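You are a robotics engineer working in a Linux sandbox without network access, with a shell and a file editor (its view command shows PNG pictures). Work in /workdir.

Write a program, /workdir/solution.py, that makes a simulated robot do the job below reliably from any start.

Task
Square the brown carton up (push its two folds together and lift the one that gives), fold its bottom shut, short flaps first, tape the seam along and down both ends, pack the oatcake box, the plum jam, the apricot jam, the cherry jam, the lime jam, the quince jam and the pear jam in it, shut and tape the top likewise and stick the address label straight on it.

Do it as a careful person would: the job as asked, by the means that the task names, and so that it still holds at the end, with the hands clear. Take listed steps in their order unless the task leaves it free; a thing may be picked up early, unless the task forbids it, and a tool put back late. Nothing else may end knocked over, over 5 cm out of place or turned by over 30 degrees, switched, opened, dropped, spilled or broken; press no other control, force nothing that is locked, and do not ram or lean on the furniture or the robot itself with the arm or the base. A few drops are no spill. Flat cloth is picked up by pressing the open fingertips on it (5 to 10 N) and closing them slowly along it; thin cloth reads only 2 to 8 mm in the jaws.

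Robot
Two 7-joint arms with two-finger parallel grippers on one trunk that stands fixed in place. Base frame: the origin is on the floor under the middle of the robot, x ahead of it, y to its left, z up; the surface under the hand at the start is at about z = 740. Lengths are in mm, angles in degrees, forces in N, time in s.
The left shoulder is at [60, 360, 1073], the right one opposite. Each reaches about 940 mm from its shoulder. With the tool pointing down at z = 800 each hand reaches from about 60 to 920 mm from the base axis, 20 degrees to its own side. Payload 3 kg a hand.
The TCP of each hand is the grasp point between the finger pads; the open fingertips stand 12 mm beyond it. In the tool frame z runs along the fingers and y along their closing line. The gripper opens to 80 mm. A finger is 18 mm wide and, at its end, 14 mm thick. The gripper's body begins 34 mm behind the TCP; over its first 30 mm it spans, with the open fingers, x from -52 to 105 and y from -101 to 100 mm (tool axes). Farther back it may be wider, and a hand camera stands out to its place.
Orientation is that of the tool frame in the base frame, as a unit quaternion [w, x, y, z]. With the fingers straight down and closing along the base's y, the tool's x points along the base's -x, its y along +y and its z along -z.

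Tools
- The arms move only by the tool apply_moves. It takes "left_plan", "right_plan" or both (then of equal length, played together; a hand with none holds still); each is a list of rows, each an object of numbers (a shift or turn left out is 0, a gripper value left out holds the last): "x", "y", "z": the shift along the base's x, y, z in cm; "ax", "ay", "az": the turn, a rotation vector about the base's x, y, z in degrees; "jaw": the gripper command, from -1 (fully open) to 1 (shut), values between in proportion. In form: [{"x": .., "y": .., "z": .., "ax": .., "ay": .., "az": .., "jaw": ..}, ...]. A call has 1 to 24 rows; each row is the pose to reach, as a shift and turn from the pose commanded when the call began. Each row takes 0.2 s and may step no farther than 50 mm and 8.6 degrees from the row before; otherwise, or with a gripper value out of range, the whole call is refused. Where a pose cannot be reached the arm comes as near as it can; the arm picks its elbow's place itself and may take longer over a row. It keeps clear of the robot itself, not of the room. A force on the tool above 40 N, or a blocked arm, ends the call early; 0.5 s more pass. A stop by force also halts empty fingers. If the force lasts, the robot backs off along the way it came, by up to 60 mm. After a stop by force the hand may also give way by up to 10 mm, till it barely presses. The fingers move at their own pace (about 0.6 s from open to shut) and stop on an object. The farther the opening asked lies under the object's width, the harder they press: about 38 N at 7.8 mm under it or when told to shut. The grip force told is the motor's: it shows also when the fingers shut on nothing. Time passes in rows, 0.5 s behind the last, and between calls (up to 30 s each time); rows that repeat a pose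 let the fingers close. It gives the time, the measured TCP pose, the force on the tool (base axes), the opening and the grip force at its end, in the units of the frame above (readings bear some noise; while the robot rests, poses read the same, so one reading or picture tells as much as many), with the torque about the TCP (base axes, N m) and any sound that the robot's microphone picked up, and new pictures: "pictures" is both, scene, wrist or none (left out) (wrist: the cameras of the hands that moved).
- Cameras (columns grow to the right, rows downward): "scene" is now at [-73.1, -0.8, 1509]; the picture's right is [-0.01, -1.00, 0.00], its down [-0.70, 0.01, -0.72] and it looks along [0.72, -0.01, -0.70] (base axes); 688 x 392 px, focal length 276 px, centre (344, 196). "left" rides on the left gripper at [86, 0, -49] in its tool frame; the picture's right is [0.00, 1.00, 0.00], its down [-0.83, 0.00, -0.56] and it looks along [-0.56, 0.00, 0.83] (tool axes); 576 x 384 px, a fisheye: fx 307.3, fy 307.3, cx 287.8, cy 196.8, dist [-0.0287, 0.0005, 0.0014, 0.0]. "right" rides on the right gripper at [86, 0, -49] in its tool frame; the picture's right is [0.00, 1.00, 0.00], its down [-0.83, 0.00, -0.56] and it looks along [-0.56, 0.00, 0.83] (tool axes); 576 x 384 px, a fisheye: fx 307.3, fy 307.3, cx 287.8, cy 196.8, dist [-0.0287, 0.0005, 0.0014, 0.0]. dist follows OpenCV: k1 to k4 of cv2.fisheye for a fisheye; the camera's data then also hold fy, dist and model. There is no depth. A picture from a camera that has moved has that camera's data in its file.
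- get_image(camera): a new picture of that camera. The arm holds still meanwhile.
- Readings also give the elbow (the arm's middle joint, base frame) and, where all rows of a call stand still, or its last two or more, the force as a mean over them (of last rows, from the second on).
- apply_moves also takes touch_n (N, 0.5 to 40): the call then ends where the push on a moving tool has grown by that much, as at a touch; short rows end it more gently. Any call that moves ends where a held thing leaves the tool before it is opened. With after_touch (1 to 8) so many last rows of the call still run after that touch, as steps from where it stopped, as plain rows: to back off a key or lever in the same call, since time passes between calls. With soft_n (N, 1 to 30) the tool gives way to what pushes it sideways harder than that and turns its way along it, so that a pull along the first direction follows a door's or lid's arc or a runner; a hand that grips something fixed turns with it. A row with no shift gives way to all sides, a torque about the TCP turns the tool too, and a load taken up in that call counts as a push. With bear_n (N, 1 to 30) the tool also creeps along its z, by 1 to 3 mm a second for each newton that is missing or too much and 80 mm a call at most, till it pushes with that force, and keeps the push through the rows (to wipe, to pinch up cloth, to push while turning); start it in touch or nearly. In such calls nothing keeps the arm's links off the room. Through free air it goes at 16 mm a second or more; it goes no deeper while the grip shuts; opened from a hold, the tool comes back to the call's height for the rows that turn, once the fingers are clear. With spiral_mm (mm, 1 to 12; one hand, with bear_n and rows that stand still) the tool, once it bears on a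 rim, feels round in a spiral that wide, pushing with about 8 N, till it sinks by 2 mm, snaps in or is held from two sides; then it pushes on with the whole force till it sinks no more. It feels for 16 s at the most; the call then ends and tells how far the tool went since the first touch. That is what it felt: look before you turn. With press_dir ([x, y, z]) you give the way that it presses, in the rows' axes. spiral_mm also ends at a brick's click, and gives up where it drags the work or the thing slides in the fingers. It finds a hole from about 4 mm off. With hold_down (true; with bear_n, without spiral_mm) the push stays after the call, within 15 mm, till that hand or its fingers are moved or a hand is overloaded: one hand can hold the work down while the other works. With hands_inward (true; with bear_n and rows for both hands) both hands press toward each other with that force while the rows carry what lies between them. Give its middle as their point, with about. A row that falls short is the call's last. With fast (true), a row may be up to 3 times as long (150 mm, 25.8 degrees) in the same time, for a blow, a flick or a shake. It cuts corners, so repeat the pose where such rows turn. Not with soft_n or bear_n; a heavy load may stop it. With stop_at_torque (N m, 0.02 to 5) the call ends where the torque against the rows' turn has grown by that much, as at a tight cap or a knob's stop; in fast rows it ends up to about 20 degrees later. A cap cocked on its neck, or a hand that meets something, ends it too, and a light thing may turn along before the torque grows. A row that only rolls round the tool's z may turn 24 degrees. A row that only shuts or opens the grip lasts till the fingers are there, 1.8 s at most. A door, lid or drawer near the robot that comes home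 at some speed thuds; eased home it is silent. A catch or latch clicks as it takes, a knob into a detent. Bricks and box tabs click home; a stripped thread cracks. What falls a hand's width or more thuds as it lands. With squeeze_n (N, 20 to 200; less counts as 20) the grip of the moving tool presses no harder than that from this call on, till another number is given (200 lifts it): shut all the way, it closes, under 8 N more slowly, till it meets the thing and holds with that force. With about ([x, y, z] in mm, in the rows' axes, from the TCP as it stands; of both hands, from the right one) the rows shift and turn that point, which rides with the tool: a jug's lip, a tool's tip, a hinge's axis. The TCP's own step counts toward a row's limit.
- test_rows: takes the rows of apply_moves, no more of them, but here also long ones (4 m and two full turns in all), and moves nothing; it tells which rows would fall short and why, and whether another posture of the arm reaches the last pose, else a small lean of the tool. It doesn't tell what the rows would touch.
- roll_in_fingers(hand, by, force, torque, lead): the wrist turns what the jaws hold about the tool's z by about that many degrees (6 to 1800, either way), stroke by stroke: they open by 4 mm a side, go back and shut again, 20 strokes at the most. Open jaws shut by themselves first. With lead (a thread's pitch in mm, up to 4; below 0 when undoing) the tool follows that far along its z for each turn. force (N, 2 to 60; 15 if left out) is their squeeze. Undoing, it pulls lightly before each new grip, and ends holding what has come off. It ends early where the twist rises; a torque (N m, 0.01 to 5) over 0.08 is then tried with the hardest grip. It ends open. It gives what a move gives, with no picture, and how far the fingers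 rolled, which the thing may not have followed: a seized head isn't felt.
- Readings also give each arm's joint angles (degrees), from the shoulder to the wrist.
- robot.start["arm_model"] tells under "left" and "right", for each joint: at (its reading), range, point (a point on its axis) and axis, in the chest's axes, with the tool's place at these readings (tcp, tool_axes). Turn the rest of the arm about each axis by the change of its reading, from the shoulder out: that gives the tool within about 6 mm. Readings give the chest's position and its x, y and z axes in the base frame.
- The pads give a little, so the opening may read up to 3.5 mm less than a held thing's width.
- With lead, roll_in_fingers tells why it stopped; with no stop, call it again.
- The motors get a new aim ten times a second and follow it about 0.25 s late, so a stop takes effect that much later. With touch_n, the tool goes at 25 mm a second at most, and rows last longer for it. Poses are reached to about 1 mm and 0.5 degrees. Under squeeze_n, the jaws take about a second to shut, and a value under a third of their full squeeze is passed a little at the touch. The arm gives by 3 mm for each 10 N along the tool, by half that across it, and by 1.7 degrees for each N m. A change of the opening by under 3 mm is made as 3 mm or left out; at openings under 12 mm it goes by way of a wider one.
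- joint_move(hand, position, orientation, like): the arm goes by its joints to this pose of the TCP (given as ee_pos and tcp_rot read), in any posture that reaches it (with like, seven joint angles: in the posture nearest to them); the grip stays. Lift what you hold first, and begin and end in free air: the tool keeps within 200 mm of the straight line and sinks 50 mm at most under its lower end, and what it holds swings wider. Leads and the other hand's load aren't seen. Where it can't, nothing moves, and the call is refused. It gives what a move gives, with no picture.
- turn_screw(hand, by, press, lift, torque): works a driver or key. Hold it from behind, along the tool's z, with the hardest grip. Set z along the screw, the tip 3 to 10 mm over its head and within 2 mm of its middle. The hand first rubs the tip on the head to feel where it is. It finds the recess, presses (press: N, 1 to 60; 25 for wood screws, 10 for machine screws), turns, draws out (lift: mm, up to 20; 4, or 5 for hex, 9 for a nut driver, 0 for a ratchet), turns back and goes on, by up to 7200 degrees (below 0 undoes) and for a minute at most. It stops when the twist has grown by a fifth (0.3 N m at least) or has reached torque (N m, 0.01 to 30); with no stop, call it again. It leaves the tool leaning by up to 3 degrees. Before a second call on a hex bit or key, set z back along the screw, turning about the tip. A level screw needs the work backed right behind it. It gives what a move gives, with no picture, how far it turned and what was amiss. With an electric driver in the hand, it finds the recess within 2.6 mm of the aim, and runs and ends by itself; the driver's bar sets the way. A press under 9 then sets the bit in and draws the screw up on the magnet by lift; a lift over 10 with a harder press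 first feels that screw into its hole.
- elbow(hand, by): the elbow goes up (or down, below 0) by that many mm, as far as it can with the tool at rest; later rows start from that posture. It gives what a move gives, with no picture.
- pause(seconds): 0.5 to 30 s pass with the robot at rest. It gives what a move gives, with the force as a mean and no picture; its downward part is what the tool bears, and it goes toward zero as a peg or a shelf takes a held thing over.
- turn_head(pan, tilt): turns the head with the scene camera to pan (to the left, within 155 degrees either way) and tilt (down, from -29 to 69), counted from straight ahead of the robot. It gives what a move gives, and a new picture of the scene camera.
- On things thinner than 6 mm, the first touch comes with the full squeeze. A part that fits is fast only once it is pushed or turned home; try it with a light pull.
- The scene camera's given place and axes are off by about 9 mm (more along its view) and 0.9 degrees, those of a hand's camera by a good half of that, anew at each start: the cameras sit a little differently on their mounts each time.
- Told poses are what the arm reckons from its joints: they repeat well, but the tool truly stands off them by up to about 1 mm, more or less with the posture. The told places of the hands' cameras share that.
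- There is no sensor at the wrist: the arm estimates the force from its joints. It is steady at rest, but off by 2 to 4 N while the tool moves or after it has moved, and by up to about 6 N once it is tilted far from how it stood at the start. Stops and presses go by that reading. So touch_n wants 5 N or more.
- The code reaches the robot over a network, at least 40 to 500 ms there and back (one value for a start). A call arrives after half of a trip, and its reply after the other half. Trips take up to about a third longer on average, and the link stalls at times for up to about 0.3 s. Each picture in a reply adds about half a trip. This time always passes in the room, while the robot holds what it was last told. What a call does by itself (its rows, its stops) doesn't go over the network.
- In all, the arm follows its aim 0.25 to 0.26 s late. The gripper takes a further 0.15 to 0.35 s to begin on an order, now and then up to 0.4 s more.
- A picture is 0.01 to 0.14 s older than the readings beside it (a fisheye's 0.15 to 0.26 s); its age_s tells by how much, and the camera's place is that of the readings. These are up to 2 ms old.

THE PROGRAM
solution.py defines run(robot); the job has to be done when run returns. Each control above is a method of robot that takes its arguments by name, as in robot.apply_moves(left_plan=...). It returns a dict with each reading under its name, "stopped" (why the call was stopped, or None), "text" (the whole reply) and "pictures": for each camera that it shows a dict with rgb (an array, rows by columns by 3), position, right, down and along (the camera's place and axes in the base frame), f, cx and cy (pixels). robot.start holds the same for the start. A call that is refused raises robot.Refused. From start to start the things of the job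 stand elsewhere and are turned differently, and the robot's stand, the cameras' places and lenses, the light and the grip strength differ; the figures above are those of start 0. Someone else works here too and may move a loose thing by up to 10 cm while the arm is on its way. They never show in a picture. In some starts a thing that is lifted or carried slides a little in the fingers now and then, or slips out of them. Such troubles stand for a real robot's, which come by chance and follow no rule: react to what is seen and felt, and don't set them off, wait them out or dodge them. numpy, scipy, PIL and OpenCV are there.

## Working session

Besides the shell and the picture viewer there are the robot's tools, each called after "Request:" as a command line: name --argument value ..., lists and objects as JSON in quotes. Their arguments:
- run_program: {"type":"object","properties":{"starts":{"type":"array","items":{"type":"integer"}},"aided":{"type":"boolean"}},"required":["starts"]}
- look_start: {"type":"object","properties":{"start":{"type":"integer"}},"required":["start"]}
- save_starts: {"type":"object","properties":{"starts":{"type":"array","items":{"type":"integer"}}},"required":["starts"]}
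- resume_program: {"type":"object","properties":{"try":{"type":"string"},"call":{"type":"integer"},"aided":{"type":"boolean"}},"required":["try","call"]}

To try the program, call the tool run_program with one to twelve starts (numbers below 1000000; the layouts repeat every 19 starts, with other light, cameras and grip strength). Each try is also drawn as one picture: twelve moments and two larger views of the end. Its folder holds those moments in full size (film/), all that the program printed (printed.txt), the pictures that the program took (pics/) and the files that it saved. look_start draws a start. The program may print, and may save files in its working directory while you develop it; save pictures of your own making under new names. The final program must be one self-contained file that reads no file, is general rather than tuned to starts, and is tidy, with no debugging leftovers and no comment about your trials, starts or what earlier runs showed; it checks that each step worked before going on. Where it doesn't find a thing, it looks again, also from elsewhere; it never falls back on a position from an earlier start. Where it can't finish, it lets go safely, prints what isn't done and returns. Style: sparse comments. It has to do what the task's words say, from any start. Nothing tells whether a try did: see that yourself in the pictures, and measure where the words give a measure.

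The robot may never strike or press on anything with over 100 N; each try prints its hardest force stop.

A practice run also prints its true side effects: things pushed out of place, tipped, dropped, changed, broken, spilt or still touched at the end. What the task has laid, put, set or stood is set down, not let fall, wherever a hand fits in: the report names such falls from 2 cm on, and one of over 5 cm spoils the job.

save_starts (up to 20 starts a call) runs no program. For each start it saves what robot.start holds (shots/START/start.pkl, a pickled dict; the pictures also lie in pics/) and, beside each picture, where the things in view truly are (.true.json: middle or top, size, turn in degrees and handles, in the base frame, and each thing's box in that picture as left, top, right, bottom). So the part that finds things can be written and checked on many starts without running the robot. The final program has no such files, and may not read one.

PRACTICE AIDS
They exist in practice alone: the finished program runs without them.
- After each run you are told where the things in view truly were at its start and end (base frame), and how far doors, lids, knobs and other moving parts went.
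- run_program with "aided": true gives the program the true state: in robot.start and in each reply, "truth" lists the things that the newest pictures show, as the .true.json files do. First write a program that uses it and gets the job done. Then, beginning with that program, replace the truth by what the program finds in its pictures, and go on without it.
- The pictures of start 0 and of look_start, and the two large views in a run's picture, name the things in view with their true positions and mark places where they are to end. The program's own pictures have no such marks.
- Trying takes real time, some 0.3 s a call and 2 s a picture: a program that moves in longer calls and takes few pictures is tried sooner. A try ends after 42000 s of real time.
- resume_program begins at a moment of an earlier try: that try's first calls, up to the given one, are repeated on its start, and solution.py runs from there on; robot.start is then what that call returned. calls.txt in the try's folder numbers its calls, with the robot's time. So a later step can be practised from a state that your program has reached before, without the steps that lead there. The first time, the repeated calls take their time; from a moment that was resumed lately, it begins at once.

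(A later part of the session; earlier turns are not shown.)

```bash
cd /workdir/src; sed -n 1,390p p6_job.py
```

```text
# ---------------------------------------------------------------- the job

SURVEY = ((20, 300, 1080, 0, 0), (130, 220, 1040, 55, 8), (100, 370, 940, 0, 8),
          (170, 340, 1080, -90, 12), (240, 330, 1020, -170, 8))
CAMERA = vec(86, 0, -49)
SHOULDERS = {h: vec(60, side * 360, 1073) for h, side in SIDES.items()}
TURN_UP = dict(low=TABLE + 88.5, high=TABLE + 135.5, rolls=(30, -60), dips=(12, 12), carry=TABLE + 172)
TURN_OVER = dict(low=TABLE + 107, high=TABLE + 82, rolls=(180, 0), dips=(-12, -3, -.1, -.1, .1, .1, 4, 13), carry=TABLE + 180)
SPREAD, HALF_SHUT, SHUT = [-58, -58, -18, -18], [87, 87, 44, 44], [90] * 4
# Jars at one end of the carton: x, y, the hand's yaw, its pitch on the jar, and the jar's tilt on the way in.
SLOTS = (56, 79, 0, -6, 16), (-56, 79, 180, -6, 16), (0, 72, 180, -12, 0)
TAPING_POSTURE = vec(61, 4, -42, 139, -156, 53, -4)
LOOKS = {BOX: [BOX, FALLEN_BOX], FALLEN_BOX: [BOX, FALLEN_BOX], FALLEN_JAR: [JAR]}
WIDTHS = {JAR: [49], FALLEN_JAR: [49, 63], BOX: [39], FALLEN_BOX: [59], GUN: [22]}
PITCHES = 0, 15, -15, 30, -30, 42, -42, -52
RAISING = [(vec(12, 0, TABLE + 25), Ry(lean) @ Rz(yaw) @ DOWN, opening)
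           for opening in (80, 68) for lean, yaw in ((48, 0), (35, 180), (25, 180))]
SHIFTING = [(Rz(yaw) @ vec(-10 * np.sign(pitch), 0, TABLE + 29), Rz(yaw) @ Rx(cant) @ Ry(-pitch) @ DOWN, 80)
            for pitch, cant, yaw in product((0, 20, -20, 35, -35, -50), (0, 12, -12), range(0, 360, 90))]
BY_NECK, BY_TAIL = 14, 28                    # the hand's pitch on the tape gun, to carry it and to drag it


def stretch(hand, p, R):
    """How far the wrist must at least be from the shoulder; 719 is a straight arm."""
    x, y, z = (p - SHOULDERS[hand]) @ R
    return np.hypot(np.hypot(x, y) - 88, z - 210)


def footprint(frame, path):
    """The places on the table over which a hand comes lower than the goods' tops."""
    P = np.concatenate([frame.points(p + hand_points(w) @ R.T) for p, R, w in path])
    return P[P[:, 2] < JAR_TOP + 15] * (1, 1, 0) + UP * TABLE


def floor(frame, length, width):
    return np.array([frame.at(x, y, TABLE) for x in np.linspace(-length, length, 9) for y in np.linspace(-width, width, 9)])


def grasps(kind, pitches, cants=(0,)):
    """Ways to hold a thing, in its own frame."""
    if kind is GUN:
        return [(vec(-80 * (pitch == BY_TAIL), 0, TABLE + 29), Ry(-pitch) @ DOWN, 56) for pitch in pitches]
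    openings = [opening for opening in (80, 64) if opening > WIDTHS[kind][0] + 12]
    yaws = range(0, 360, 10 if kind is JAR else 180)
    return [(Rz(yaw) @ vec(-6 * np.sign(pitch) * (abs(pitch) > 45), 0, kind.top - 3 - np.clip(abs(pitch) - 12, 0, 30) / 6),
             Rz(yaw) @ Rx(cant) @ Ry(-pitch) @ DOWN, opening)
            for opening, pitch, cant, yaw in product(openings, pitches, cants, yaws)]


def within_reach(gun):
    """Where a tape gun that lies there has to be drawn, along its handle, before it can be lifted."""
    places = [gun.moved(-d, 0) for d in range(0, 150, 10)]
    return min(places, key=lambda place: max(703, stretch(RIGHT, *place.pose(*grasps(GUN, [BY_NECK])[0])[:2])))


class Job:
    def __init__(self, robot):
        self.robot, self.bot = robot, Pilot(robot)
        self.green, self.mounts = {}, {h: np.zeros(6) for h in SIDES}
        self.held, self.gun_home, self.views = {}, None, []

    # ---- looking

    def look(self, *hands):
        """Views from hands' cameras. Pictures lag, so the arms first come to rest."""
        self.bot.rest()
        pictures = {h: self.robot.get_image(camera=h)['pictures'][h] for h in hands}
        for h, picture in pictures.items():
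            if h not in self.green:
                self.green[h] = table_colour(picture)
        return [View(picture, self.green[h], self.mounts[h]) for h, picture in pictures.items()]

    def survey(self):
        bot = self.bot
        bot.table, bot.half_width = find_table([View(p, table_colour(p), np.zeros(6)) for p in self.robot.start['pictures'].values()])
        views = {h: [] for h in SIDES}
        for shift in (0, 0, 0, 0, 0), (20, -70, 50, 25, 0), (-20, 40, 30, -25, 0):
            for x, y, z, yaw, pitch in np.add(SURVEY, shift):
                bot.travel({h: [(vec(x, s * y, z), Rz(s * yaw) @ Ry(pitch) @ DOWN, 80)] for h, s in SIDES.items()}, bot.table)
                for h, view in zip(SIDES, self.look(*SIDES)):
                    views[h].append(view)
            if self.take_stock(views):
                return self.settle()
        raise Trouble('not all things are in sight')

    def take_stock(self, views):
        """Finds the things of the job in both hands' views. Tells whether all are there."""
        bot, every = self.bot, views[LEFT] + views[RIGHT]
        area = bot.table.moved(300, 0), 760, 1240
        self.box, self.label, self.gun, self.carton = (Thing(k, k.search(every, *area)[0][1]) for k in (BOX, LABEL, GUN, FLAT))
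        bot.things = [self.box, self.label, self.gun, self.carton]

        def lids():
            found = JAR.search(every, bot.table.moved(230, 0), 500, 1200, count=12)
            return [Frame(f.x, f.y, 0) for score, f in found if score > JAR.least and bot.gap(f.at(0, 0, TABLE)) > 12]

        self.mounts = calibrate(views, lids()[:6])
        bot.table, bot.half_width = find_table(every)
        jars = [Thing(JAR, f) for f in (JAR.fit(every, f) for f in lids()) if f][:6]
        frames = [thing.kind.fit(every, thing.frame) for thing in bot.things]
        if len(jars) < 6 or None in frames:
            return False
        for thing, frame in zip(bot.things, frames):
            thing.frame = frame
        self.goods = [self.box] + name_jams(every, jars)
        bot.things += jars
        return True

    def settle(self):
        x = self.bot.table.x + 92
        y = -3 - .6 * (x - 620)
        spare = np.clip(y - self.bot.table.y + self.bot.half_width - 475, 0, 25)
        self.work = Frame(x, y - spare, -6 - spare / 6)

    def sightings(self, kind, thing, views, size):
        """Places near a thing's last one that look like a kind and are not taken, as (score, frame)."""
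        return [(score, f) for score, f in kind.search(views, thing.frame, size + 160, size + 160, count=4)
                if score > kind.least and f.distance(thing.frame) < size / 2 and self.bot.gap(f.at(0, 0, kind.top - 15), thing) > 5]

    def refind(self, thing, views, size=260, kinds=None):
        """Finds a thing at or near its last place. Tells whether it was found."""
        for kind in kinds or LOOKS.get(thing.kind, [thing.kind]):
            for place in [thing.frame] * (kind is GUN) + [f for _, f in self.sightings(kind, thing, views, size)]:
                frame = kind.fit(views, place)
                if frame and (kind is not BOX or plain_top(views, frame)):
                    thing.become(kind, frame)
                    return True
        return False

    def find_fallen(self, jar, views):
        others = [thing for thing in self.bot.things if thing is not jar]
        for score, frame in self.sightings(FALLEN_JAR, jar, [view.without(others) for view in views], 400):
            if score > JAR.search(views, frame, 120, 120)[0][0]:
                jar.become(FALLEN_JAR, frame)
                return True
        return False

    def look_at(self, hand, frame, z, back, yaw):
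        self.bot.travel({hand: [(vec(min(frame.x - back, 760), np.clip(frame.y, -380, 440), z), Rz(yaw) @ DOWN, 80)]})
        return self.look(hand)

    def look_for(self, hand, thing):
        """Looks for a thing from several sides. A fallen jar is stood up; the box may stay on its side."""
        for post in 2 * [(960, 50, 0), (1040, 110, 30), (1040, 110, -30)]:
            views = self.look_at(hand, thing.frame, *post)
            if thing.kind in (JAR, FALLEN_JAR) and self.find_fallen(thing, views):
                if self.find_fallen(thing, self.look_at(hand, thing.frame, 960, 0, 0)) and self.stand_up(hand, thing):
                    return
            elif self.refind(thing, views, 400):
                return
        raise Trouble(f'the {thing.name} is not to be found')

    def inspect(self, shape, angles):
        """Looks at the carton from its ends and finds its place and the angles of its shape."""
        for higher in 0, 90, 150:
            z = max(shape(angles)[..., 2].max() + 110, TABLE + 290) + higher
            posts = {h: self.carton.frame.pose((0, side * 250, z), crosswise(side, 14)) for h, side in SIDES.items()}
            self.bot.travel({h: [(np.clip(p, (0, -330, 0), (760, 400, 2000)), R, 80)] for h, (p, R) in posts.items()})
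            self.views = self.look(*SIDES)
            frame, found, match = self.fit_carton(shape, angles, range(0, 139, 6) if shape is lying else range(-72, 91, 6))
            if match > .45:
                self.carton.frame, self.carton.blocks = frame, bounds(shape(found))
                return found
        raise Trouble('the carton is not as it should be')

    def fit_carton(self, shape, angles, choices=()):
        return fit_carton(self.views, self.carton.frame, shape, angles, choices)

    # ---- picking and placing

    def choose(self, hand, options, thing):
        """The best of some (frame, grasp) pairs for a hand, or None."""
        bot, ranked = self.bot, []
        for rank, (frame, grasp) in enumerate(options):
            p, R, opening = frame.pose(*grasp)
            room = min(bot.room_along(hand, [(p + UP * z, R) for z in (0, 20, 50, 100)], opening=opening, skip=thing),
                       (p + BODY @ R.T)[:, 2].min() - TABLE - 10)
            twist = abs(lean_and_yaw(hand, R) - lean_and_yaw(hand, bot.aim[hand][1]))[2]
            if room > 2 and stretch(hand, p, R) < 716:
                ranked.append((min(room, 20) - max(0, stretch(hand, p, R) - 670) / 3 - twist / 25
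                               - norm(lean_and_yaw(hand, R)[:2]) / 3 + opening / 4, rank))
        best = [options[rank] for _, rank in sorted(ranked, reverse=True)[:16]]
        for first_try in True, False:
            for frame, grasp in best:
                if bot.plan(hand, [frame.pose(*offset(grasp, 0, 0, z)) for z in (45, 0, 45)]).margin > 5:
                    return frame, grasp
            if best and first_try:
                bot.draw_back(hand)
        return None

    def pick(self, hand, thing, pitches, cants=(0,), lift=88):
        """Looks at a thing from close by and takes it. Tells if there was a way to."""
        bot = self.bot
        for _ in range(6):
            choice = self.choose(hand, [(thing.frame, g) for g in grasps(thing.kind, pitches, cants)], thing)
            if choice is None:
                return False
            kind, (planned, grasp) = thing.kind, choice
            bot.travel({hand: [offset(grasp, 0, 0, z) for z in (45, 0, 45)]}, planned)
            height = max(45, 94 - grasp[1][2] @ CAMERA) + 60 * (BY_TAIL in pitches)
            bot.glide({hand: planned.pose(*offset(grasp[:2], 0, 0, height))})
            if not self.refind(thing, self.look(hand)):
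                self.look_for(hand, thing)
                continue
            if thing.kind is not GUN:
                thing.frame = thing.frame.moved(0, 0, wrap(planned.yaw - thing.frame.yaw) if thing.kind is JAR
                                                else 180 * round(wrap(planned.yaw - thing.frame.yaw) / 180))
            if thing.kind is kind and thing.frame.distance(planned) < 10 and abs(wrap(thing.frame.yaw - planned.yaw)) < 8:
                if self.take(hand, thing, grasp, lift):
                    return True
        raise Trouble(f'the {thing.name} cannot be picked up')

    def take(self, hand, thing, grasp, lift=88):
        bot = self.bot
        widths, squeeze = vec(*WIDTHS[thing.kind]), 200 if thing.kind is GUN else 20
        bot.play({hand: [offset(grasp, 0, 0, 30)]}, thing.frame)
        if bot.feel(hand, thing.frame.at(*grasp[0]), 9) or abs(bot.grip(hand, 0, squeeze_n=squeeze) - widths).min() > 6:
            bot.grip(hand, grasp[2])
            bot.shift({hand: UP * 45}, step=20)
            return False
        bot.things.remove(thing)
        closing = grasp[1][:, 1]
        grasp = grasp[0], turn(np.degrees(np.cross(closing, unit(closing * (1, 1, 0))))) @ grasp[1], grasp[2]
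        self.held[hand] = thing, grasp
        bot.load[hand] = (thing.corners() - grasp[0]) @ grasp[1]
        bot.shift({hand: UP * lift}, step=16)
        return True

    def put(self, hand, frame, pose, way, play, clear, blind):
        """Lowers what a hand holds by some offsets from a pose till it stands, and lets go. Tells if there was room."""
        bot = self.bot
        over = offset(pose[:2], *way[0][:2], clear)
        bot.travel({hand: [over, pose[:2], over]}, frame)
        if blind:
            bot.play({hand: [offset(over, 0, 0, -blind)]}, frame, step=12, rest=1)
        bot.feel(hand, frame.points(pose[0] + way), 7)
        if bot.pose(hand)[0][2] > pose[0][2] + 18:
            bot.play({hand: [over]}, frame, step=20)
            return False
        self.let_go(hand, play, clear)
        return True

    def let_go(self, hand, play, clear):
        bot = self.bot
        bot.grip(hand, min(80, bot.width(hand) + play))
        del self.held[hand]
        bot.load[hand] = np.zeros((0, 3))
        bot.shift({hand: UP * 30}, step=12)
        bot.shift({hand: UP * (clear - 25)})

    def put_on_table(self, hand, *zones):
        """Stands what a hand holds outside the first zone that leaves a place, else where it came from.
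        Tells if it has moved."""
        thing, grasp = self.held[hand]
        for zone in *zones, None:
            places = [thing.frame] if zone is None else self.free_places(hand, thing, zone)
            while choice := self.choose(hand, [(f, (*grasp[:2], self.bot.width(hand) + 18)) for f in places], thing):
                if self.put(hand, choice[0], grasp, [-3 * UP], 14, 88, 0):
                    thing.frame = choice[0]
                    self.bot.things.append(thing)
                    return zone is not None
                places = [f for f in places if f.distance(choice[0]) > 70]
        raise Trouble(f'no place for the {thing.name}')

    def stand_up(self, hand, jar):
        """Stands a fallen jar up, or else lays it where there is room for that. Tells if it stands."""
        for left in 3, 2, 1, 0:
            raising = self.choose(hand, [(jar.frame, g) for g in RAISING], jar)
            if raising or not (left and self.thin_out(jar.frame, 100)):
                break
        choice = raising or self.choose(hand, [(jar.frame, g) for g in SHIFTING], jar)
        require(choice, f'the {jar.name} has fallen out of reach')
        _, R, opening = grasp = choice[1]
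        self.bot.travel({hand: [offset(grasp, 0, 0, z) for z in (60, 0, 60)]}, jar.frame)
        if not self.take(hand, jar, grasp):
            return False
        zone = floor(self.work, 110, 200)
        if raising:
            jar.become(JAR, jar.frame)
            self.held[hand] = jar, (vec(0, 0, TABLE + 44), Ry(-90) @ R, opening)
        else:
            zone = np.r_[zone, floor(self.bot.table.moved(200, SIDES[hand] * (self.bot.half_width - 35)), 200, 35)]
        self.put_on_table(hand, zone)
        return bool(raising)

    def handle(self, hand, errand):
        """Does an errand with a thing in the hand, and begins anew when that slips out."""
        lost = None
        for _ in range(5):
            try:
                if lost:
                    self.look_for(hand, lost)
                return errand()
            except Slipped:
                require(hand in self.held, 'a hand lost its hold')
                lost, _ = self.held.pop(hand)
                self.bot.load[hand] = np.zeros((0, 3))
                self.bot.grip(hand, 80)
                lost.frame = Frame(*self.bot.pose(hand)[0][:2], lost.frame.yaw)
                self.bot.things.append(lost)
        raise Trouble('things keep slipping out of the fingers')

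    def look_over(self):
        """Makes sure of where the loose things are now."""
        self.bot.travel({h: [(vec(40, s * 310, 1050), DOWN, 80)] for h, s in SIDES.items()}, self.bot.table)
        views = dict(zip(SIDES, self.look(*SIDES)))
        for thing in self.bot.things:
            seen, known = [views[self.hand_for(thing)]], thing.frame
            if thing is not self.carton and not thing.kind.fit(seen, known):
                if self.refind(thing, seen, kinds=[thing.kind]) and thing.frame.distance(known) < 15:
                    thing.frame = known

    def hand_for(self, thing):
        return LEFT if thing.frame.y > self.work.y else RIGHT

    def squared(self, angle, slide):
        """Where the carton will lie when it has been opened from an angle."""
        return self.carton.frame.moved(*slide).moved(0, 25 * (1 - cos(angle)) - 47)

    def squaring_paths(self, angle, slide):
        """Both hands' waypoints for opening the carton and for standing it up."""
        return {h: [self.carton.frame.pose(*w) for w in sum(opening_legs(side, angle, slide), [])]
                + sum(tumbling_legs(side, self.squared(angle, slide), self.work, **TURN_UP), [])
                for h, side in SIDES.items()}

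    def best_slide(self, angle):
        """How the carton should slide while it is opened, so that the hands reach it and keep off the tools."""
        def cost(slide):
            paths = self.squaring_paths(angle, slide)
            P = footprint(BASE, paths[LEFT] + paths[RIGHT])
            from_edge = self.bot.table.local(self.squared(angle, slide).origin)[0]
            wrists = self.bot.table.local(np.array([p - 295 * R[:, 2] for p, R, _ in paths[LEFT] + paths[RIGHT]]))
            return (max([695] + [stretch(h, *w[:2]) for h in SIDES for w in paths[h]]) + norm(slide) / 100
                    + max(0, abs(wrists[:, 1]).max() + (55 if angle else 15) - self.bot.half_width)
                    + max(0, 20 - min(thing.gap(P).min() for thing in (self.gun, self.label))) + max(0, 115 - from_edge))

        if angle > 30 or cost((0, 0, 0)) < 698:
            return 0, 0, 0
        return min(product((0, -35, -70), (30, 0, -30, -60, -90, -120), vec(0, -.5, -1) * self.carton.frame.yaw), key=cost)

    def squaring_zone(self, angle, slide):
        P = [footprint(BASE, path) for path in self.squaring_paths(angle, slide).values()]
        return np.concatenate(P + [floor(self.carton.frame, 136, 130 + 85 * cos(angle)), floor(self.work, 95, 130),
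                                   floor(self.squared(angle, slide), 136, 130)])

    def tumbling_zone(self, start, how):
        P = [footprint(BASE, sum(tumbling_legs(side, start, self.work, **how), [])) for side in SIDES.values()]
        return np.concatenate(P + [floor(self.work, 95, 130)])

    def gun_zone(self):
        near, home = within_reach(self.gun.frame), self.gun_home or self.gun.frame
        drags = [footprint(place, grasps(GUN, [BY_TAIL])) for place in (near, home) if near.distance(home) > 5]
        return np.concatenate([footprint(near, grasps(GUN, [BY_NECK])), *drags])

    def loose(self):
        return [t for t in self.goods if t in self.bot.things]

    def stand_aside(self, thing, zone):
        """Moves a thing out of a zone, if possible to where it may stay till it is packed."""
        hand = self.hand_for(thing)
        later = [self.gun_zone(), self.tumbling_zone(self.work, TURN_OVER)]
        if self.box in self.loose() and thing is not self.box:
            later += [footprint(self.box.frame, grasps(self.box.kind, [0]))]

        def errand():
            return ((self.pick(hand, thing, PITCHES) or self.pick(hand, thing, (0, 30, -30, 42, -42, -50), (-14, 14)))
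                    and self.put_on_table(hand, np.concatenate([zone, *later]), zone))

        return self.handle(hand, errand)

    def make_room(self, zone):
        """Stands goods aside that are in a zone, or that will be hard to reach."""
        moved = False
        for _ in range(14):
            awkward = [t for t in self.loose()
                       if t.gap(zone).min() < 18 or norm((t.frame.origin - SHOULDERS[self.hand_for(t)])[:2]) > 790]
            if awkward:
                moved = any(self.stand_aside(thing, zone) for thing in awkward)
                require(moved, f'the {awkward[0].name} is out of reach')
            elif moved:
                self.look_over()
                moved = False
            else:
                return

    def thin_out(self, place, size):
        """Stands one of the goods that are nearest to a place aside. Tells if it could."""
        near = [t for t in self.loose() if t.kind is not FALLEN_JAR and t.frame.distance(place) < 200]
        return any(self.stand_aside(t, floor(place, size, size)) for t in sorted(near, key=lambda t: t.frame.distance(place))[:3])
```

```bash
cd /workdir/src; sed -n 390,760p p6_job.py; cat dbg.py
```

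```text
    def fetch(self, hand, thing, pitch):
        """Picks a thing up as it has to be held for packing; first moves it or a neighbour if need be."""
        for left in 4, 3, 2, 1, 0:
            if self.pick(hand, thing, (pitch,)):
                return
            require(left and self.thin_out(thing.frame, 50), f'the {thing.name} is out of reach')

    def drag_gun(self, goal):
        """Slides the tape gun by its tail to a place that depends on where it lies."""
        require(self.pick(RIGHT, self.gun, [BY_TAIL], lift=0), 'the tape gun is out of reach')
        self.gun_home = self.gun_home or self.gun.frame
        place = goal(self.gun.frame)
        self.bot.play({RIGHT: [self.held[RIGHT][1][:2]]}, place, step=10)
        self.let_go(RIGHT, 14, 88)
        self.gun.frame = place
        self.bot.things.append(self.gun)

    def take_gun(self):
        for _ in range(3):
            self.make_room(self.gun_zone())
            if within_reach(self.gun.frame).distance(self.gun.frame):
                self.handle(RIGHT, lambda: self.drag_gun(within_reach))
            if self.pick(RIGHT, self.gun, [BY_NECK]):
                self.gun_home = self.gun_home or self.gun.frame
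                return
        raise Trouble('the tape gun is out of reach')

    def return_gun(self):
        def errand():
            if RIGHT not in self.held:
                self.take_gun()
            self.gun.frame = within_reach(self.gun_home)
            self.put_on_table(RIGHT)

        self.handle(RIGHT, errand)
        if self.gun.frame.distance(self.gun_home) > 32:
            self.handle(RIGHT, lambda: self.drag_gun(lambda _: self.gun_home))

    def free_places(self, hand, thing, keep_free):
        """Some good places for a thing on one hand's side, in all its turns."""
        bot, places = self.bot, []
        foot = thing.corners()[::2]
        yaws, turns = {JAR: ([0], range(0, 360, 30)), FALLEN_JAR: ([180], (0, -30, 30))}.get(thing.kind, ((0, 45, 90, 135), (0, 180)))
        for x in np.arange(35, 420, 12):
            for y in np.arange(bot.half_width - 48, -100, -12):
                for yaw in yaws:
                    frame = bot.table.moved(x, SIDES[hand] * y, yaw)
                    reach = norm((frame.origin - SHOULDERS[hand])[:2])
                    if reach > 780 or (frame.y > self.work.y) != (hand == LEFT):
                        continue
                    spare = Thing(thing.kind, frame).gap(keep_free).min()
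                    if spare > 22:
                        room = min(bot.gap(frame.points(foot)).min(), bot.table.local(frame.points(foot))[:, 0].min() + 10)
                        if room > 10:
                            places.append((min(room, 40) + min(spare, 40) / 2 - max(0, reach - 750) / 2
                                           - frame.distance(thing.frame) / 25, frame))
        apart = []
        for _, f in sorted(places, key=lambda place: -place[0]):
            if len(apart) < 9 and all(f.distance(g) > 30 for g in apart):
                apart.append(f)
        return [f.moved(0, 0, yaw) for f in apart for yaw in turns]

    # ---- the steps

    def begin(self, legs, *args, hands=SIDES, like=None, frame=None):
        """Travels to where a manoeuvre on the carton starts; gives its legs, ready to play."""
        legs = {h: legs(SIDES[h], *args) for h in hands}
        self.bot.travel({h: sum(legs[h], []) for h in hands}, frame or self.carton.frame, like)
        return [dict(zip(hands, leg)) for leg in zip(*legs.values())]

    def back_out(self):
        for shift in (0, 10, 25), (0, 20, 15), (0, 0, 100):
            with suppress(Stopped):
                self.bot.shift({h: vec(*shift) * (1, side, 1) for h, side in SIDES.items()}, self.carton.frame, step=12)

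    def perform(self, legs, *args, steps):
        """Plays a manoeuvre of both hands, and backs out of it if they are stopped."""
        try:
            for leg, step in zip(self.begin(legs, *args), steps):
                with suppress(Slipped):
                    self.bot.play(leg, self.carton.frame, step=step, degrees=8, rest=2)
        except Stopped:
            self.back_out()

    def square(self, angle=0):
        """Opens the carton, from the angle at which its walls stand, till it stays square."""
        for left in 4, 3, 2, 1, 0:
            if abs(angle - 90) < 14:
                return
            require(left, 'the carton does not stay square')
            try:
                self.open_out(0 if angle < 6 else min(angle, 80))
            except Stopped:
                self.back_out()
            angle = self.inspect(lying, [85])[0]

    def open_out(self, angle):
        """Opens the carton well past square, since its creases spring back."""
        bot = self.bot
        for last_try in False, False, True:
            frame, slide = self.carton.frame, self.best_slide(angle)
            self.make_room(self.squaring_zone(angle, slide))
            down, meet, lift, let_go, *_ = self.begin(opening_legs, angle, slide)
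            bot.play(down, frame, step=20)
            if angle or last_try or lies_flat_at(self.look(*SIDES), frame):
                break
            self.inspect(lying, [0])
            self.look_over()
        bot.play(meet, frame, step=8)
        bot.play(lift, frame, step=5, degrees=4, rest=2)
        self.carton.frame = self.squared(angle, slide)
        sunk = bot.press({RIGHT: -UP}, lambda: bot.force(RIGHT)[2], 9, 2, 12)
        over, to_stop, back = ({RIGHT: leg} for leg in opening_legs(-1, angle, slide, sunk)[4:])
        bot.play({LEFT: let_go[LEFT]}, frame, step=25)
        bot.play(over, frame, step=6, rest=1)
        with suppress(Stopped):
            bot.play(to_stop, frame, step=5, touch_n=10)
        bot.play(back, frame, step=10)

    def tumble(self, how, shape, angles):
        """Takes the carton between both hands, turns it and sets it down at the work place."""
        bot = self.bot
        for _ in range(3):
            frame = self.carton.frame
            self.make_room(self.tumbling_zone(frame, how))
            with suppress(Stopped):
                over, near, meet, carry, release, away = self.begin(
                    lambda side: tumbling_legs(side, frame, self.work, **how), frame=BASE)
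                bot.play(over, step=30)
                bot.play(near, step=10)
                bot.play(meet, step=4)
                bot.play({h: [clasp(side, frame, how['low'], how['rolls'][0], how['dips'][0])] for h, side in SIDES.items()},
                         step=3, rest=2)
                if (bot.force(LEFT) - bot.force(RIGHT)) @ frame.R[:, 1] / 2 > 9:
                    break
            self.back_out()
            found = self.inspect(shape, angles)
            if shape is lying:
                self.square(found[0])
        else:
            raise Trouble('the hands get no hold on the carton')
        bot.play(carry, step=14, degrees=6)
        self.carton.frame = self.work
        try:
            bot.play(release, step=3)
            bot.play(away)
        except Stopped:
            self.back_out()

    def shut(self, shape, rim, angles):
        """Folds the short flaps in, then the long ones over them, creasing each so that it stays."""
        creased = False
        for _ in range(9):
            angles = self.inspect(shape, angles)
            short, long = min(angles[:2]), min(angles[2:])
            if creased and short > 70 and long > 35:
                return
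            creased = short > 70 and long > 23
            if creased:
                self.perform(crease_long_legs, rim, steps=(40, 8, 10, 30))
                angles = HALF_SHUT
            elif short > 35:
                self.perform(tuck_legs, rim, steps=(40, 8, 40, 40, 8, 20))
                angles = [85, 85, 33, 33]
            else:
                self.perform(crease_short_legs, rim, short - 2, steps=(40, 12, 25))
                angles = [50, 50, *angles[2:]]
        raise Trouble('the flaps do not stay folded')

    def tape(self, shape, rim):
        angles = HALF_SHUT
        for _ in range(2):
            if self.carton.frame.distance(self.work) > 10 or abs(self.carton.frame.yaw - self.work.yaw) > 2.5:
                self.tumble(dict(low=rim - 20, high=rim - 20, rolls=(0, 0), dips=(12, 12), carry=rim - 20), shape, angles)
                self.inspect(shape, angles)
            self.run_tape(shape, rim)
            angles = self.inspect(shape, SHUT)
            if min(angles[2:]) > 78 and tape_gaps(self.views, self.carton.frame, rim + LID) == 0:
                return
        raise Trouble('the tape does not hold the seam')

    def run_tape(self, shape, rim):
        bot, frame = self.bot, self.carton.frame

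        def path(lean):
            return [GUN_HANGS] + [frame.pose(*w) for w in sum(taping_legs(-1, rim + LID, lean), [])]

        def lean_from(postures):
            leans = np.arange(np.interp(bot.squeeze(RIGHT), (24, 34), (50, 36)), 20, -5)
            return next((lean for lean in leans if (bot.trace(RIGHT, postures, densify(path(lean)))[1] > 10).any()), 18)

        def get_ready():
            self.take_gun()
            behind, push, off = self.begin(trimming_legs, hands=[LEFT], frame=BASE)
            bot.travel({RIGHT: path(lean_from(bot.postures(RIGHT, *GUN_HANGS)))}, like=TAPING_POSTURE)
            lean = lean_from(bot.joints(RIGHT)[None])
            bot.play(behind, step=25)
            bot.play(push, step=8, rest=2)
            bot.play(off, step=25)
            bot.load[RIGHT] = (self.gun.corners() - self.held[RIGHT][1][0]) @ GUN_HOLD
            bot.play({RIGHT: taping_legs(-1, rim + LID, lean)[0]}, frame, step=25)
            return lean

        lean = self.handle(RIGHT, get_ready)
        down, meet, up = ({RIGHT: leg} for leg in taping_legs(-1, rim + LID, lean)[1:4])
        near, shut, ease, aside, back, lower, stay, rise, leave = self.begin(hold_legs, rim, hands=[LEFT])
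        bot.play(near, frame)
        bot.play(shut, frame, rest=2)
        self.carton.blocks = bounds(shape(SHUT))
        bot.play(down, frame, step=25, rest=2)
        tare = bot.force(RIGHT)[2]
        bot.play(meet, frame, step=4, rest=2)
        bot.play(up, frame, step=5, degrees=3, rest=2)
        sink = bot.press({RIGHT: -UP}, lambda: bot.force(RIGHT)[2] - tare, 9, 5.6, 10)
        first, second, corner, end, cut, away = ({RIGHT: leg} for leg in taping_legs(-1, rim + LID, lean, sink)[4:])
        bot.play(first, frame, step=8, rest=2)
        bot.play(ease, frame, step=4)
        bot.play(aside, frame)
        bot.play(second, frame, step=8, degrees=4, rest=2)
        bot.play(back, frame)
        bot.play(lower, frame)
        bot.play(stay, frame, step=5, rest=2)
        bot.play(corner, frame, step=5, rest=2)
        bot.play(end, frame, step=5, rest=2)
        bot.play(cut, frame, step=8, degrees=3)
        bot.play(rise, frame)
        bot.mind_elbow(LEFT, leave[LEFT], frame)
        bot.play(leave, frame)
        self.handle(RIGHT, lambda: RIGHT in self.held and bot.play(away, frame))
        self.return_gun()

    def spread(self):
        """Bends the top flaps outward, so that the hands fit in."""
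        self.make_room(floor(self.work, 135, 205))
        angles = [0] * 4
        for _ in range(6):
            angles = self.inspect(TOP_UP, angles)
            if max(angles[:2]) > -42:
                self.perform(spread_short_legs, steps=(25, 10, 25))
                angles = [*SPREAD[:2], *angles[2:]]
            elif max(angles[2:]) > -11:
                self.perform(spread_long_legs, steps=(25, 10, 25))
                angles = SPREAD
            else:
                return
        raise Trouble('the top flaps do not stay open')

    def pack(self):
        """The box goes in the middle, and three jars at each end."""
        slots = {side: list(SLOTS) for side in SIDES.values()}
        for thing in self.goods:
            hand = self.hand_for(thing)
            side = SIDES[hand] if slots[SIDES[hand]] else -SIDES[hand]
            x, *slot = (28, 0, 0, 0, 0) if thing is self.box else slots[side].pop(0)
            require(any(self.handle(hand, lambda: self.stow(hand, thing, side, x + dx, *slot)) for dx in (0, -4, 4)),
                    f'the {thing.name} does not go in')

    def stow(self, hand, thing, side, x, y, yaw, pitch, tilt):
        bot, frame = self.bot, self.carton.frame
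        self.fetch(hand, thing, pitch)
        if thing is self.box:
            pose, way = (vec(x, y, thing.kind.top + 1), DOWN), [-3 * UP]
        else:
            lean = Rx(side * 10) @ Rz(yaw) @ Ry(-tilt)
            foot = vec(x, side * y, TABLE + 8 + 25 * norm(lean[2, :2]))
            pose = foot + lean @ UP * (self.held[hand][1][0][2] - TABLE), lean @ Ry(-pitch) @ DOWN
            # A tilted jar is not pressed down, or its foot slides. The middle one goes in where there is most room.
            way = [UP] if tilt else [(0, side * (WIDTHS[self.box.kind][0] / 2 - 37), 14), (0, 0, 14), -3 * UP]
        stowed = self.put(hand, frame, pose, way, 7, 190, 120)
        if stowed:
            bot.travel({hand: [(vec(0, SIDES[hand] * 250, TABLE + 290), DOWN, 80)]}, frame)
        else:
            self.put_on_table(hand, floor(frame, 110, 200))
            self.inspect(TOP_UP, SPREAD)
        return stowed

    def peel_label(self):
        bot = self.bot
        near, scoop, peel, lift = peeling_legs()
        for _ in range(4):
            planned = self.label.frame = Frame(self.label.frame.x, self.label.frame.y, wrap(self.label.frame.yaw, 180, bot.table.yaw))
            bot.travel({LEFT: [(*w, 26) for w in near + scoop + lift]}, planned)
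            bot.play({LEFT: near}, planned)
            if not self.refind(self.label, self.look(LEFT)):
                self.look_for(LEFT, self.label)
            elif self.label.frame.distance(planned) < 10:
                frame = self.label.frame.moved(0, 0, 180 * round((planned.yaw - self.label.frame.yaw) / 180))
                bot.play({LEFT: scoop}, frame, step=5, rest=1)
                bot.grip(LEFT, 0, squeeze_n=20)
                with suppress(Slipped):
                    bot.play({LEFT: peel}, frame, step=4)
                bot.play({LEFT: lift}, frame, step=15)
                if not self.refind(self.label, self.look(LEFT)):
                    return
        raise Trouble('the label does not come off its stand')

    def lay_label(self):
        bot, frame = self.bot, self.carton.frame
        bot.load[LEFT] = np.array([(0, 0, 110)])
        _, over, pin, unpin = self.begin(pinning_legs, hands=[RIGHT])
        near, lay, off, away = self.begin(labelling_legs, hands=[LEFT])
        bot.play(near, frame, step=15, rest=3)
        with suppress(Slipped):
            bot.play(lay, frame, step=6, rest=1)
        bot.load[LEFT] = np.zeros((0, 3))
        bot.play(over, frame, step=20)
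        bot.play(pin, frame, step=5, rest=2)
        bot.grip(LEFT, 12)
        bot.play(off, frame, step=5)
        bot.play(away, frame, step=15)
        bot.play(unpin, frame, step=20)

    def stick_label(self):
        bot = self.bot
        self.peel_label()
        for _ in range(3):
            self.lay_label()
            if place := self.find_stuck_label():
                break
        require(place, 'the label is not on the carton')
        spots = [(vec(x, 0, RIM + LID + 12), Rz(90 * np.sign(place.yaw)).T @ crosswise(1, 0), 30) for x in (-38, 0, 38)]
        bot.travel({LEFT: [offset(w, 0, 0, z) for w in spots for z in (30, 0)]}, place)
        for spot in spots:
            bot.play({LEFT: [offset(spot, 0, 0, 12)]}, place)
            require(bot.feel(LEFT, place.at(*spot[0]) - 6 * UP, 7), 'the label is not pressed on')
            bot.shift({LEFT: 14 * UP}, step=10)
        place = self.find_stuck_label()
        require(place and abs(wrap(place.yaw - self.carton.frame.yaw, 90)) < 8, 'the label is not straight')

    def find_stuck_label(self):
        self.inspect(TOP_UP, SHUT)
        return STUCK_LABEL.fit(self.views, STUCK_LABEL.search(self.views, self.carton.frame, 260, 320)[0][1])

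    def steps(self):
        return (('looking round', self.survey),
                ('squaring the carton', self.square),
                ('standing it bottom up', lambda: self.tumble(TURN_UP, lying, [85])),
                ('shutting the bottom', lambda: self.shut(BOTTOM_UP, HIGH_RIM, [0] * 4)),
                ('taping the bottom', lambda: self.tape(BOTTOM_UP, HIGH_RIM)),
                ('turning it over', lambda: self.tumble(TURN_OVER, BOTTOM_UP, SHUT)),
                ('spreading the top flaps', self.spread),
                ('packing', self.pack),
                ('shutting the top', lambda: self.shut(TOP_UP, RIM, SPREAD)),
                ('taping the top', lambda: self.tape(TOP_UP, RIM)),
                ('sticking the label on', self.stick_label),
                ('drawing the hands back', self.look_over))

    def give_up(self):
        """Sets down what the hands hold and draws them back."""
        def set_down(hand):
            self.put_on_table(hand, *[floor(self.work, 110, 200)] * (self.held[hand][0] is not self.gun))

        for hand, act in [*product(self.held, [set_down]), *product(SIDES, [self.bot.draw_back])]:
            with suppress(Trouble, self.robot.Refused):
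                act(hand)


def run(robot):
    job = Job(robot)
    names, steps = zip(*job.steps())
    for i, step in enumerate(steps):
        try:
            step()
        except Exception as trouble:
            print(f'Stopped: {trouble}. Not done:', ', '.join(names[i:]))
            job.give_up()
            return
    print('The carton is packed, taped and labelled.')
# ---- development only
import json, sys, time, pickle, traceback, os
np.set_printoptions(precision=1,suppress=True,linewidth=220)
class Spy:
    def __init__(s,r,n=0): s.r=r; s.start=r.start; s.Refused=r.Refused; s.n=n; s.tag=''; s.truth={}; s.T={}; s.log=open('log.jsonl','w')
    def say(s,*a):
        s.log.write(json.dumps(dict(call='say',n=s.n,tag=s.tag,text=' '.join(map(str,a))))+'\n'); s.log.flush()
    def __getattr__(s,name):
        f=getattr(s.r,name)
        def call(**k):
            try: out=f(**k)
            except s.Refused as e: s.say('REFUSED',name,e); raise
            s.n+=1
            rec={a:v for a,v in out.items() if a not in('pictures','text')}; rec.update(n=s.n,call=name,tag=s.tag)
            fr=[x for x in traceback.extract_stack()[:-1] if x.filename.endswith('solution.py')]
            rec['where']='>'.join(f'{x.name}:{x.lineno}' for x in fr if x.name not in('run','<lambda>','send','<module>','<listcomp>','drive'))
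            note=' / '.join(l for l in out['text'].split('\n') if l.strip() and not l.startswith(('time_s','left_','right_','chest','head','truth','stops so far','picture')) and 'joints allow' not in l)
            rec['note']=note
            if name=='get_image':
                s.truth[k['camera']]={t['name']:t for t in out.get('truth') or []}; s.T.update(s.truth[k['camera']]); p=out['pictures'][k['camera']]
                rec['camera']=k['camera']; rec['pic']={a:v for a,v in p.items() if a!='rgb'}
                rec['file']=f"p{s.n:03d}_{k['camera']}.png"; cv2.imwrite(rec['file'],np.asarray(p['rgb'])[...,::-1]); rec['note']=''
            else: rec.pop('truth',None)
            s.log.write(json.dumps(rec,default=lambda a:np.asarray(a).tolist())+'\n'); s.log.flush()
            return out
        return call
def oracle(T,shape,angles,old):
    C={k[13:]:v for k,v in T.items() if k.startswith('brown carton')}
    ang=[C[k]['now'] if 'back' not in k else 180-C[k]['now'] for k in ('left wall','right wall','back wall') if k in C]
    W={k:vec(*C[k]['centre']) for k in ('left wall','right wall') if k in C}
    if len(W)==2: c=(W['left wall']+W['right wall'])/2; f=Frame(*c[:2],bearing(W['left wall']-W['right wall'])-90)
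    else:
        k=next(iter(W)); ax=[C[n]['axis'] for n in C if n.endswith('flap') and n.startswith(('left','right'))]
        yaw=wrap(bearing(ax[0]),180) if ax else old.yaw
        f=Frame(*W[k][:2],yaw).moved(0,-122 if k[0]=='l' else 122)
    if shape is lying: return f,ang[:1],ang[:1]
    part=' bottom flap' if shape is BOTTOM_UP else ' top flap'
    names=('left','right')+(('back','front') if shape is BOTTOM_UP else ('front','back'))
    return f,[C[n+part]['now'] if n+part in C else a for n,a in zip(names,angles)],ang[:1]
ORACLE=False
def trueframe(T,thing):
    n={'label':'address label','tape gun':'blue tape gun','flat carton':'brown carton'}.get(thing.name,thing.name)
    if n not in T: return None
    t=T[n]
    if thing.kind is LABEL: return Frame(*t['centre'][:2],t['yaw']+90)
    if thing.kind is GUN: return Frame(*t['handles'][0][:2],t['yaw']).moved(50,0)
    if thing.kind is FLAT: return Frame(*t['centre'][:2],t['yaw']+90).moved(0,-85)
    return Frame(*t['centre'][:2],t['yaw'])
class DevJob(Job):
    def steps(s):
        a=Job.steps(s); return a[:1]+(('making room',lambda:s.make_room(s.squaring_zone(0,s.best_slide(0)))),)+a[1:]
    def refind(s,thing,views,*a,**k):
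        old=thing.frame; ok=Job.refind(s,thing,views,*a,**k); t=trueframe(s.robot.T,thing); f=thing.frame
        e=None if t is None else vec(*t.local(f.origin)[:2],0 if thing.kind is JAR else wrap(f.yaw-t.yaw,180))
        s.robot.say('REFIND' if not ok or f.distance(old)>5 or e is not None and abs(e).max()>2.5 else 'refind',thing.name,ok,'LYING'*(thing.kind is FALLEN_BOX),'moved',round(f.distance(old),1),'err',e); return ok
    def find_fallen(s,jar,views):
        ok=Job.find_fallen(s,jar,views); t=s.robot.T.get(jar.name); f=jar.frame
        s.robot.say('FALLEN',jar.name,ok,(round(f.x),round(f.y),round(f.yaw)),'true',t and t['centre'],'scores',[round(x[0],2) for x in FALLEN_JAR.search(views,f,200,200,2)]); return ok
    def fit_carton(s,shape,angles,choices=()):
        r=s.robot; T={}
        for h in SIDES: T.update(r.truth.get(h,{}))
        try: tr=oracle(T,shape,angles,s.carton.frame) if T else None
        except Exception: tr=None
        got=Job.fit_carton(s,shape,angles,choices)
        d=lambda f:(round(f.x,1),round(f.y,1),round(f.yaw,1))
        r.say('CARTON',{lying:'lying',TOP_UP:'top',BOTTOM_UP:'bottom'}[shape],2,'guess',d(s.carton.frame),[round(a) for a in angles],'got',d(got[0]),[round(a) for a in got[1]],round(float(got[2]),2),*(('true',d(tr[0]),[round(a) for a in tr[1]],tr[2]) if tr else ()))
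        return got
def freeze(job):
    K={JAR:'JAR',BOX:'BOX',FALLEN_BOX:'FALLEN_BOX',FALLEN_JAR:'FALLEN_JAR',LABEL:'LABEL',GUN:'GUN',FLAT:'FLAT'}
    class P(pickle.Pickler):
        def persistent_id(s,o):
            if isinstance(o,Kind): return K[o]
            if o is job.robot: return 'robot'
            if isinstance(o,type) and o.__name__ in globals() and globals()[o.__name__] is o and o.__module__!='numpy' and not o.__module__.startswith('scipy'): return o.__name__
    import io; f=io.BytesIO(); st=job.bot.state; job.bot.state=None; job.views=[]; P(f).dump(job); job.bot.state=st; return f.getvalue()
def thaw(data,robot):
    class U(pickle.Unpickler):
        def persistent_load(s,k): return robot if k=='robot' else globals()[k]
    import io; job=U(io.BytesIO(data)).load(); job.bot.state=robot.start; return job
def drive(robot,first=0,last=99,state=None,n=0):
    r=Spy(robot,n); job=DevJob(r) if state is None else thaw(state,r); t0=time.time()
    for i,(name,step) in enumerate(job.steps()):
        if not first<=i<=last: continue
        r.tag=name; r.say('STEP',i,name,'wall',round(time.time()-t0))
        if i: open(f'state{i}_{r.n}.pkl','wb').write(freeze(job))
        try: step()
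        except Exception as e:
            w='>'.join(f'{x.name}:{x.lineno}' for x in traceback.extract_tb(e.__traceback__)[1:])
            print('FAIL',i,name,r.n,w,repr(e)[:300]); r.say('FAIL',w,repr(e)); 
            for h in SIDES: r.get_image(camera=h)
            return job
        if i==0: r.say('THINGS',[(t.name[:5],round(t.frame.x),round(t.frame.y),round(t.frame.yaw)) for t in job.bot.things],'table',round(job.bot.table.x),round(job.bot.table.y),round(job.bot.table.yaw,1),job.bot.half_width)
    open(f'state{i+1 if last==99 else last+1}_{r.n}.pkl','wb').write(freeze(job))
    print('done',r.n,round(time.time()-t0)); return job
```

```bash
cd /workdir; ls runs | tail -20; python3 dev/lg.py 110_start91 173 240 | cut -c1-260 | tail -42; cat dev/t49.py
```

```text
106_start69
106_start70
106_start71
106_start72
106_start73
107_start68
108_start5
109_start69
110_start74
110_start75
110_start76
110_start77
110_start78
110_start79
110_start80
110_start82
110_start83
110_start84
110_start87
110_start91
186 get_i tape:1735>inspect:1329>look:1237  
187 get_i tape:1735>inspect:1329>look:1237  
187 CARTON bottom 2 guess (672.0, -59.2, -10.2) [87, 87, 44, 44] got (671.7, -60.7, -10.6) [87, 85, 44, 44] 0.79 true (673.5, -59.0, -10.2) [87, 87, 42, 42] [89.9]
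188 apply pick:1369>travel:792>play:237 l[716 187 1099]F[0 1 1]w80 r[864 -355 816]F[0 0 3]w56 
189 apply pick:1371>glide:803>play:237 l[716 187 1099]F[-1 -1 1]w80 r[863 -356 837]F[1 0 1]w56 
190 pause pick:1372>look:1236>rest:257 l[716 187 1098]F[0 -1 1]w80 r[863 -356 836]F[2 0 1]w56 
191 get_i take_gun:1583>pick:1372>look:1237  
191 refind tape gun True  moved 1.2 err [-2.2 -0.3 -0.4]
192 apply pick:1379>take:1386>play:237 l[716 187 1099]F[0 0 0]w80 r[864 -354 799]F[0 0 2]w56 
193 apply take:1387>feel:277>play:237 l[716 187 1099]F[0 1 0]w80 r[864 -354 769]F[1 0 4]w56 
194 apply take:1387>grip:271>play:237 l[716 187 1098]F[0 0 0]w80 r[864 -354 769]F[2 -1 3]w22 
195 apply take:1396>shift:267>play:237 l[716 187 1098]F[0 2 0]w80 r[864 -355 857]F[1 0 -3]w22 
196 apply begin:1628>travel:792>play:237 l[713 178 1091]F[0 3 1]w0 r[864 -355 857]F[2 0 -3]w22 
197 apply begin:1628>travel:792>play:237 l[711 170 1085]F[1 2 0]w0 r[864 -355 857]F[2 0 -3]w22 
198 apply travel:790>glide:803>play:237 l[710 170 1085]F[-1 4 2]w0 r[863 -354 1116]F[1 0 -2]w22 
199 apply get_ready:1755>travel:792>play:237 l[710 170 1085]F[-1 2 2]w0 r[707 -176 1193]F[1 -1 -2]w22 
200 apply get_ready:1755>travel:792>play:237 l[710 170 1085]F[-1 2 2]w0 r[570 -19 1220]F[-1 0 0]w22 
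201 apply handle:1463>get_ready:1757>play:237 l[710 10 1085]F[2 3 2]w0 r[570 -19 1219]F[0 0 -1]w22 
202 apply handle:1463>get_ready:1758>play:237 l[610 11 1084]F[4 2 2]w0 r[570 -19 1220]F[-1 -1 0]w22 
203 apply handle:1463>get_ready:1759>play:237 l[634 200 1085]F[0 2 1]w0 r[570 -19 1220]F[-1 0 -2]w22 
204 apply handle:1463>get_ready:1761>play:237 l[634 200 1085]F[0 3 1]w0 r[626 -307 1164]F[0 0 0]w22 
205 apply begin:1628>travel:792>play:237 l[660 100 1067]F[0 3 0]w79 r[626 -307 1163]F[0 0 -1]w22 
206 apply begin:1628>travel:792>play:237 l[684 6 1051]F[0 2 0]w79 r[626 -307 1163]F[0 0 -2]w22 
207 apply tape:1736>run_tape:1767>play:237 l[685 6 999]F[0 0 2]w79 r[626 -307 1163]F[0 0 -2]w22 
208 apply tape:1736>run_tape:1768>play:237 l[685 6 945]F[0 0 11]w40 r[626 -307 1163]F[0 0 -3]w22 
209 apply tape:1736>run_tape:1770>play:237 l[685 6 944]F[0 2 10]w40 r[612 -379 974]F[1 -1 0]w22 
210 apply tape:1736>run_tape:1772>play:237 l[686 7 944]F[-1 3 9]w40 r[618 -349 975]F[-1 -6 -2]w23 heard: rip
211 apply tape:1736>run_tape:1773>play:237 l[686 7 944]F[0 3 9]w40 r[628 -296 1075]F[-1 -2 -4]w23 heard: rip
212 apply tape:1736>run_tape:1773>play:237 l[686 7 943]F[0 3 8]w40 r[642 -224 1124]F[-1 -7 10]w23 heard: rip
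213 apply tape:1736>run_tape:1776>play:237 l[686 7 943]F[1 3 8]w40 r[658 -141 1122]F[-3 -10 9]w34 
214 apply tape:1736>run_tape:1777>play:237 l[684 6 952]F[0 0 0]w41 r[658 -137 1117]F[0 0 -2]w22 heard: snap
215 apply tape:1736>run_tape:1778>play:237 l[703 350 1229]F[0 0 -1]w80 r[658 -137 1118]F[0 -1 -2]w22 
216 apply tape:1736>run_tape:1779>play:237 l[703 350 1229]F[0 1 1]w80 r[682 -5 1123]F[-1 -2 -2]w22 
217 apply tape:1736>run_tape:1779>play:237 l[703 351 1229]F[0 2 1]w80 r[707 125 1109]F[0 -2 -2]w22 
218 apply tape:1736>run_tape:1779>play:237 l[703 351 1229]F[-1 1 -1]w80 r[723 208 1043]F[0 -1 -2]w22 
219 apply tape:1736>run_tape:1780>play:237 l[645 -95 1116]F[-2 1 0]w80 r[722 208 1043]F[0 0 -2]w22 
220 apply tape:1736>run_tape:1781>play:237 l[661 -113 962]F[1 -1 -1]w80 r[722 208 1044]F[0 0 -2]w22 
221 apply tape:1736>run_tape:1782>play:237 l[662 -114 937]F[0 1 0]w80 r[723 208 1043]F[0 0 -2]w22 
222 apply tape:1736>run_tape:1783>play:237 l[661 -114 937]F[-1 1 1]w80 r[733 243 1028]F[1 0 8]w22 the left forearm leant on something, up to 16 N / row 15 (right hand): passed its limit at 45 N 
222 FAIL <lambda>:1899>tape:1736>run_tape:1783>play:237>send:251>check_stop:263 Stopped('stopped in row 15 (right hand): the force on the tool passed its limit at 45 N (the readings are from after the stop)')
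223 get_i   
224 get_i   
import json,glob,sys,re,numpy as np
for f in sorted(glob.glob(f'/workdir/runs/{sys.argv[1]}*/log.jsonl')):
    src=open(f.replace('log.jsonl','solution.py')).read().split('\n'); legs={}
    def flush():
        if 'end' in legs:
            t=np.array(legs['down'][-1]['right_contact_force']); F=lambda k,i=-1:np.array(legs[k][i]['right_contact_force'])-t; W=lambda k:legs[k][-1]['right_gripper_width']
            print(f[14:25],legs['down'][0]['tag'][11:14],'grip %.0f'%legs['down'][0]['right_finger_force'],'z %.0f'%legs['down'][-1]['right_ee_pos'][2],'meet %.1f up %.1f | top %.1f %.1f %.1f %.1f | corner %.1f end %.1f | w %.1f %.1f %.1f'%(-F('meet')[1],-F('up',0)[1],F('up')[2],F('first')[2],F('second',0)[2],F('second')[2],F('corner')[1],F('end')[1],W('meet'),W('corner'),W('cut')),'torque',np.round(np.array(legs['meet'][-1]['right_wrist_torque'])-legs['down'][-1]['right_wrist_torque'],2),[k for k in legs if any('snap' in r['note'] for r in legs[k])])
        legs.clear()
    for r in map(json.loads,open(f)):
        m=re.search(r'run_tape:(\d+)>play',r.get('where',''))
        if m:
            k=re.search(r'play\((\w+)',src[int(m[1])-1])[1]
            if k=='near': flush()
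            legs.setdefault(k,[]).append(r)
    flush()
```

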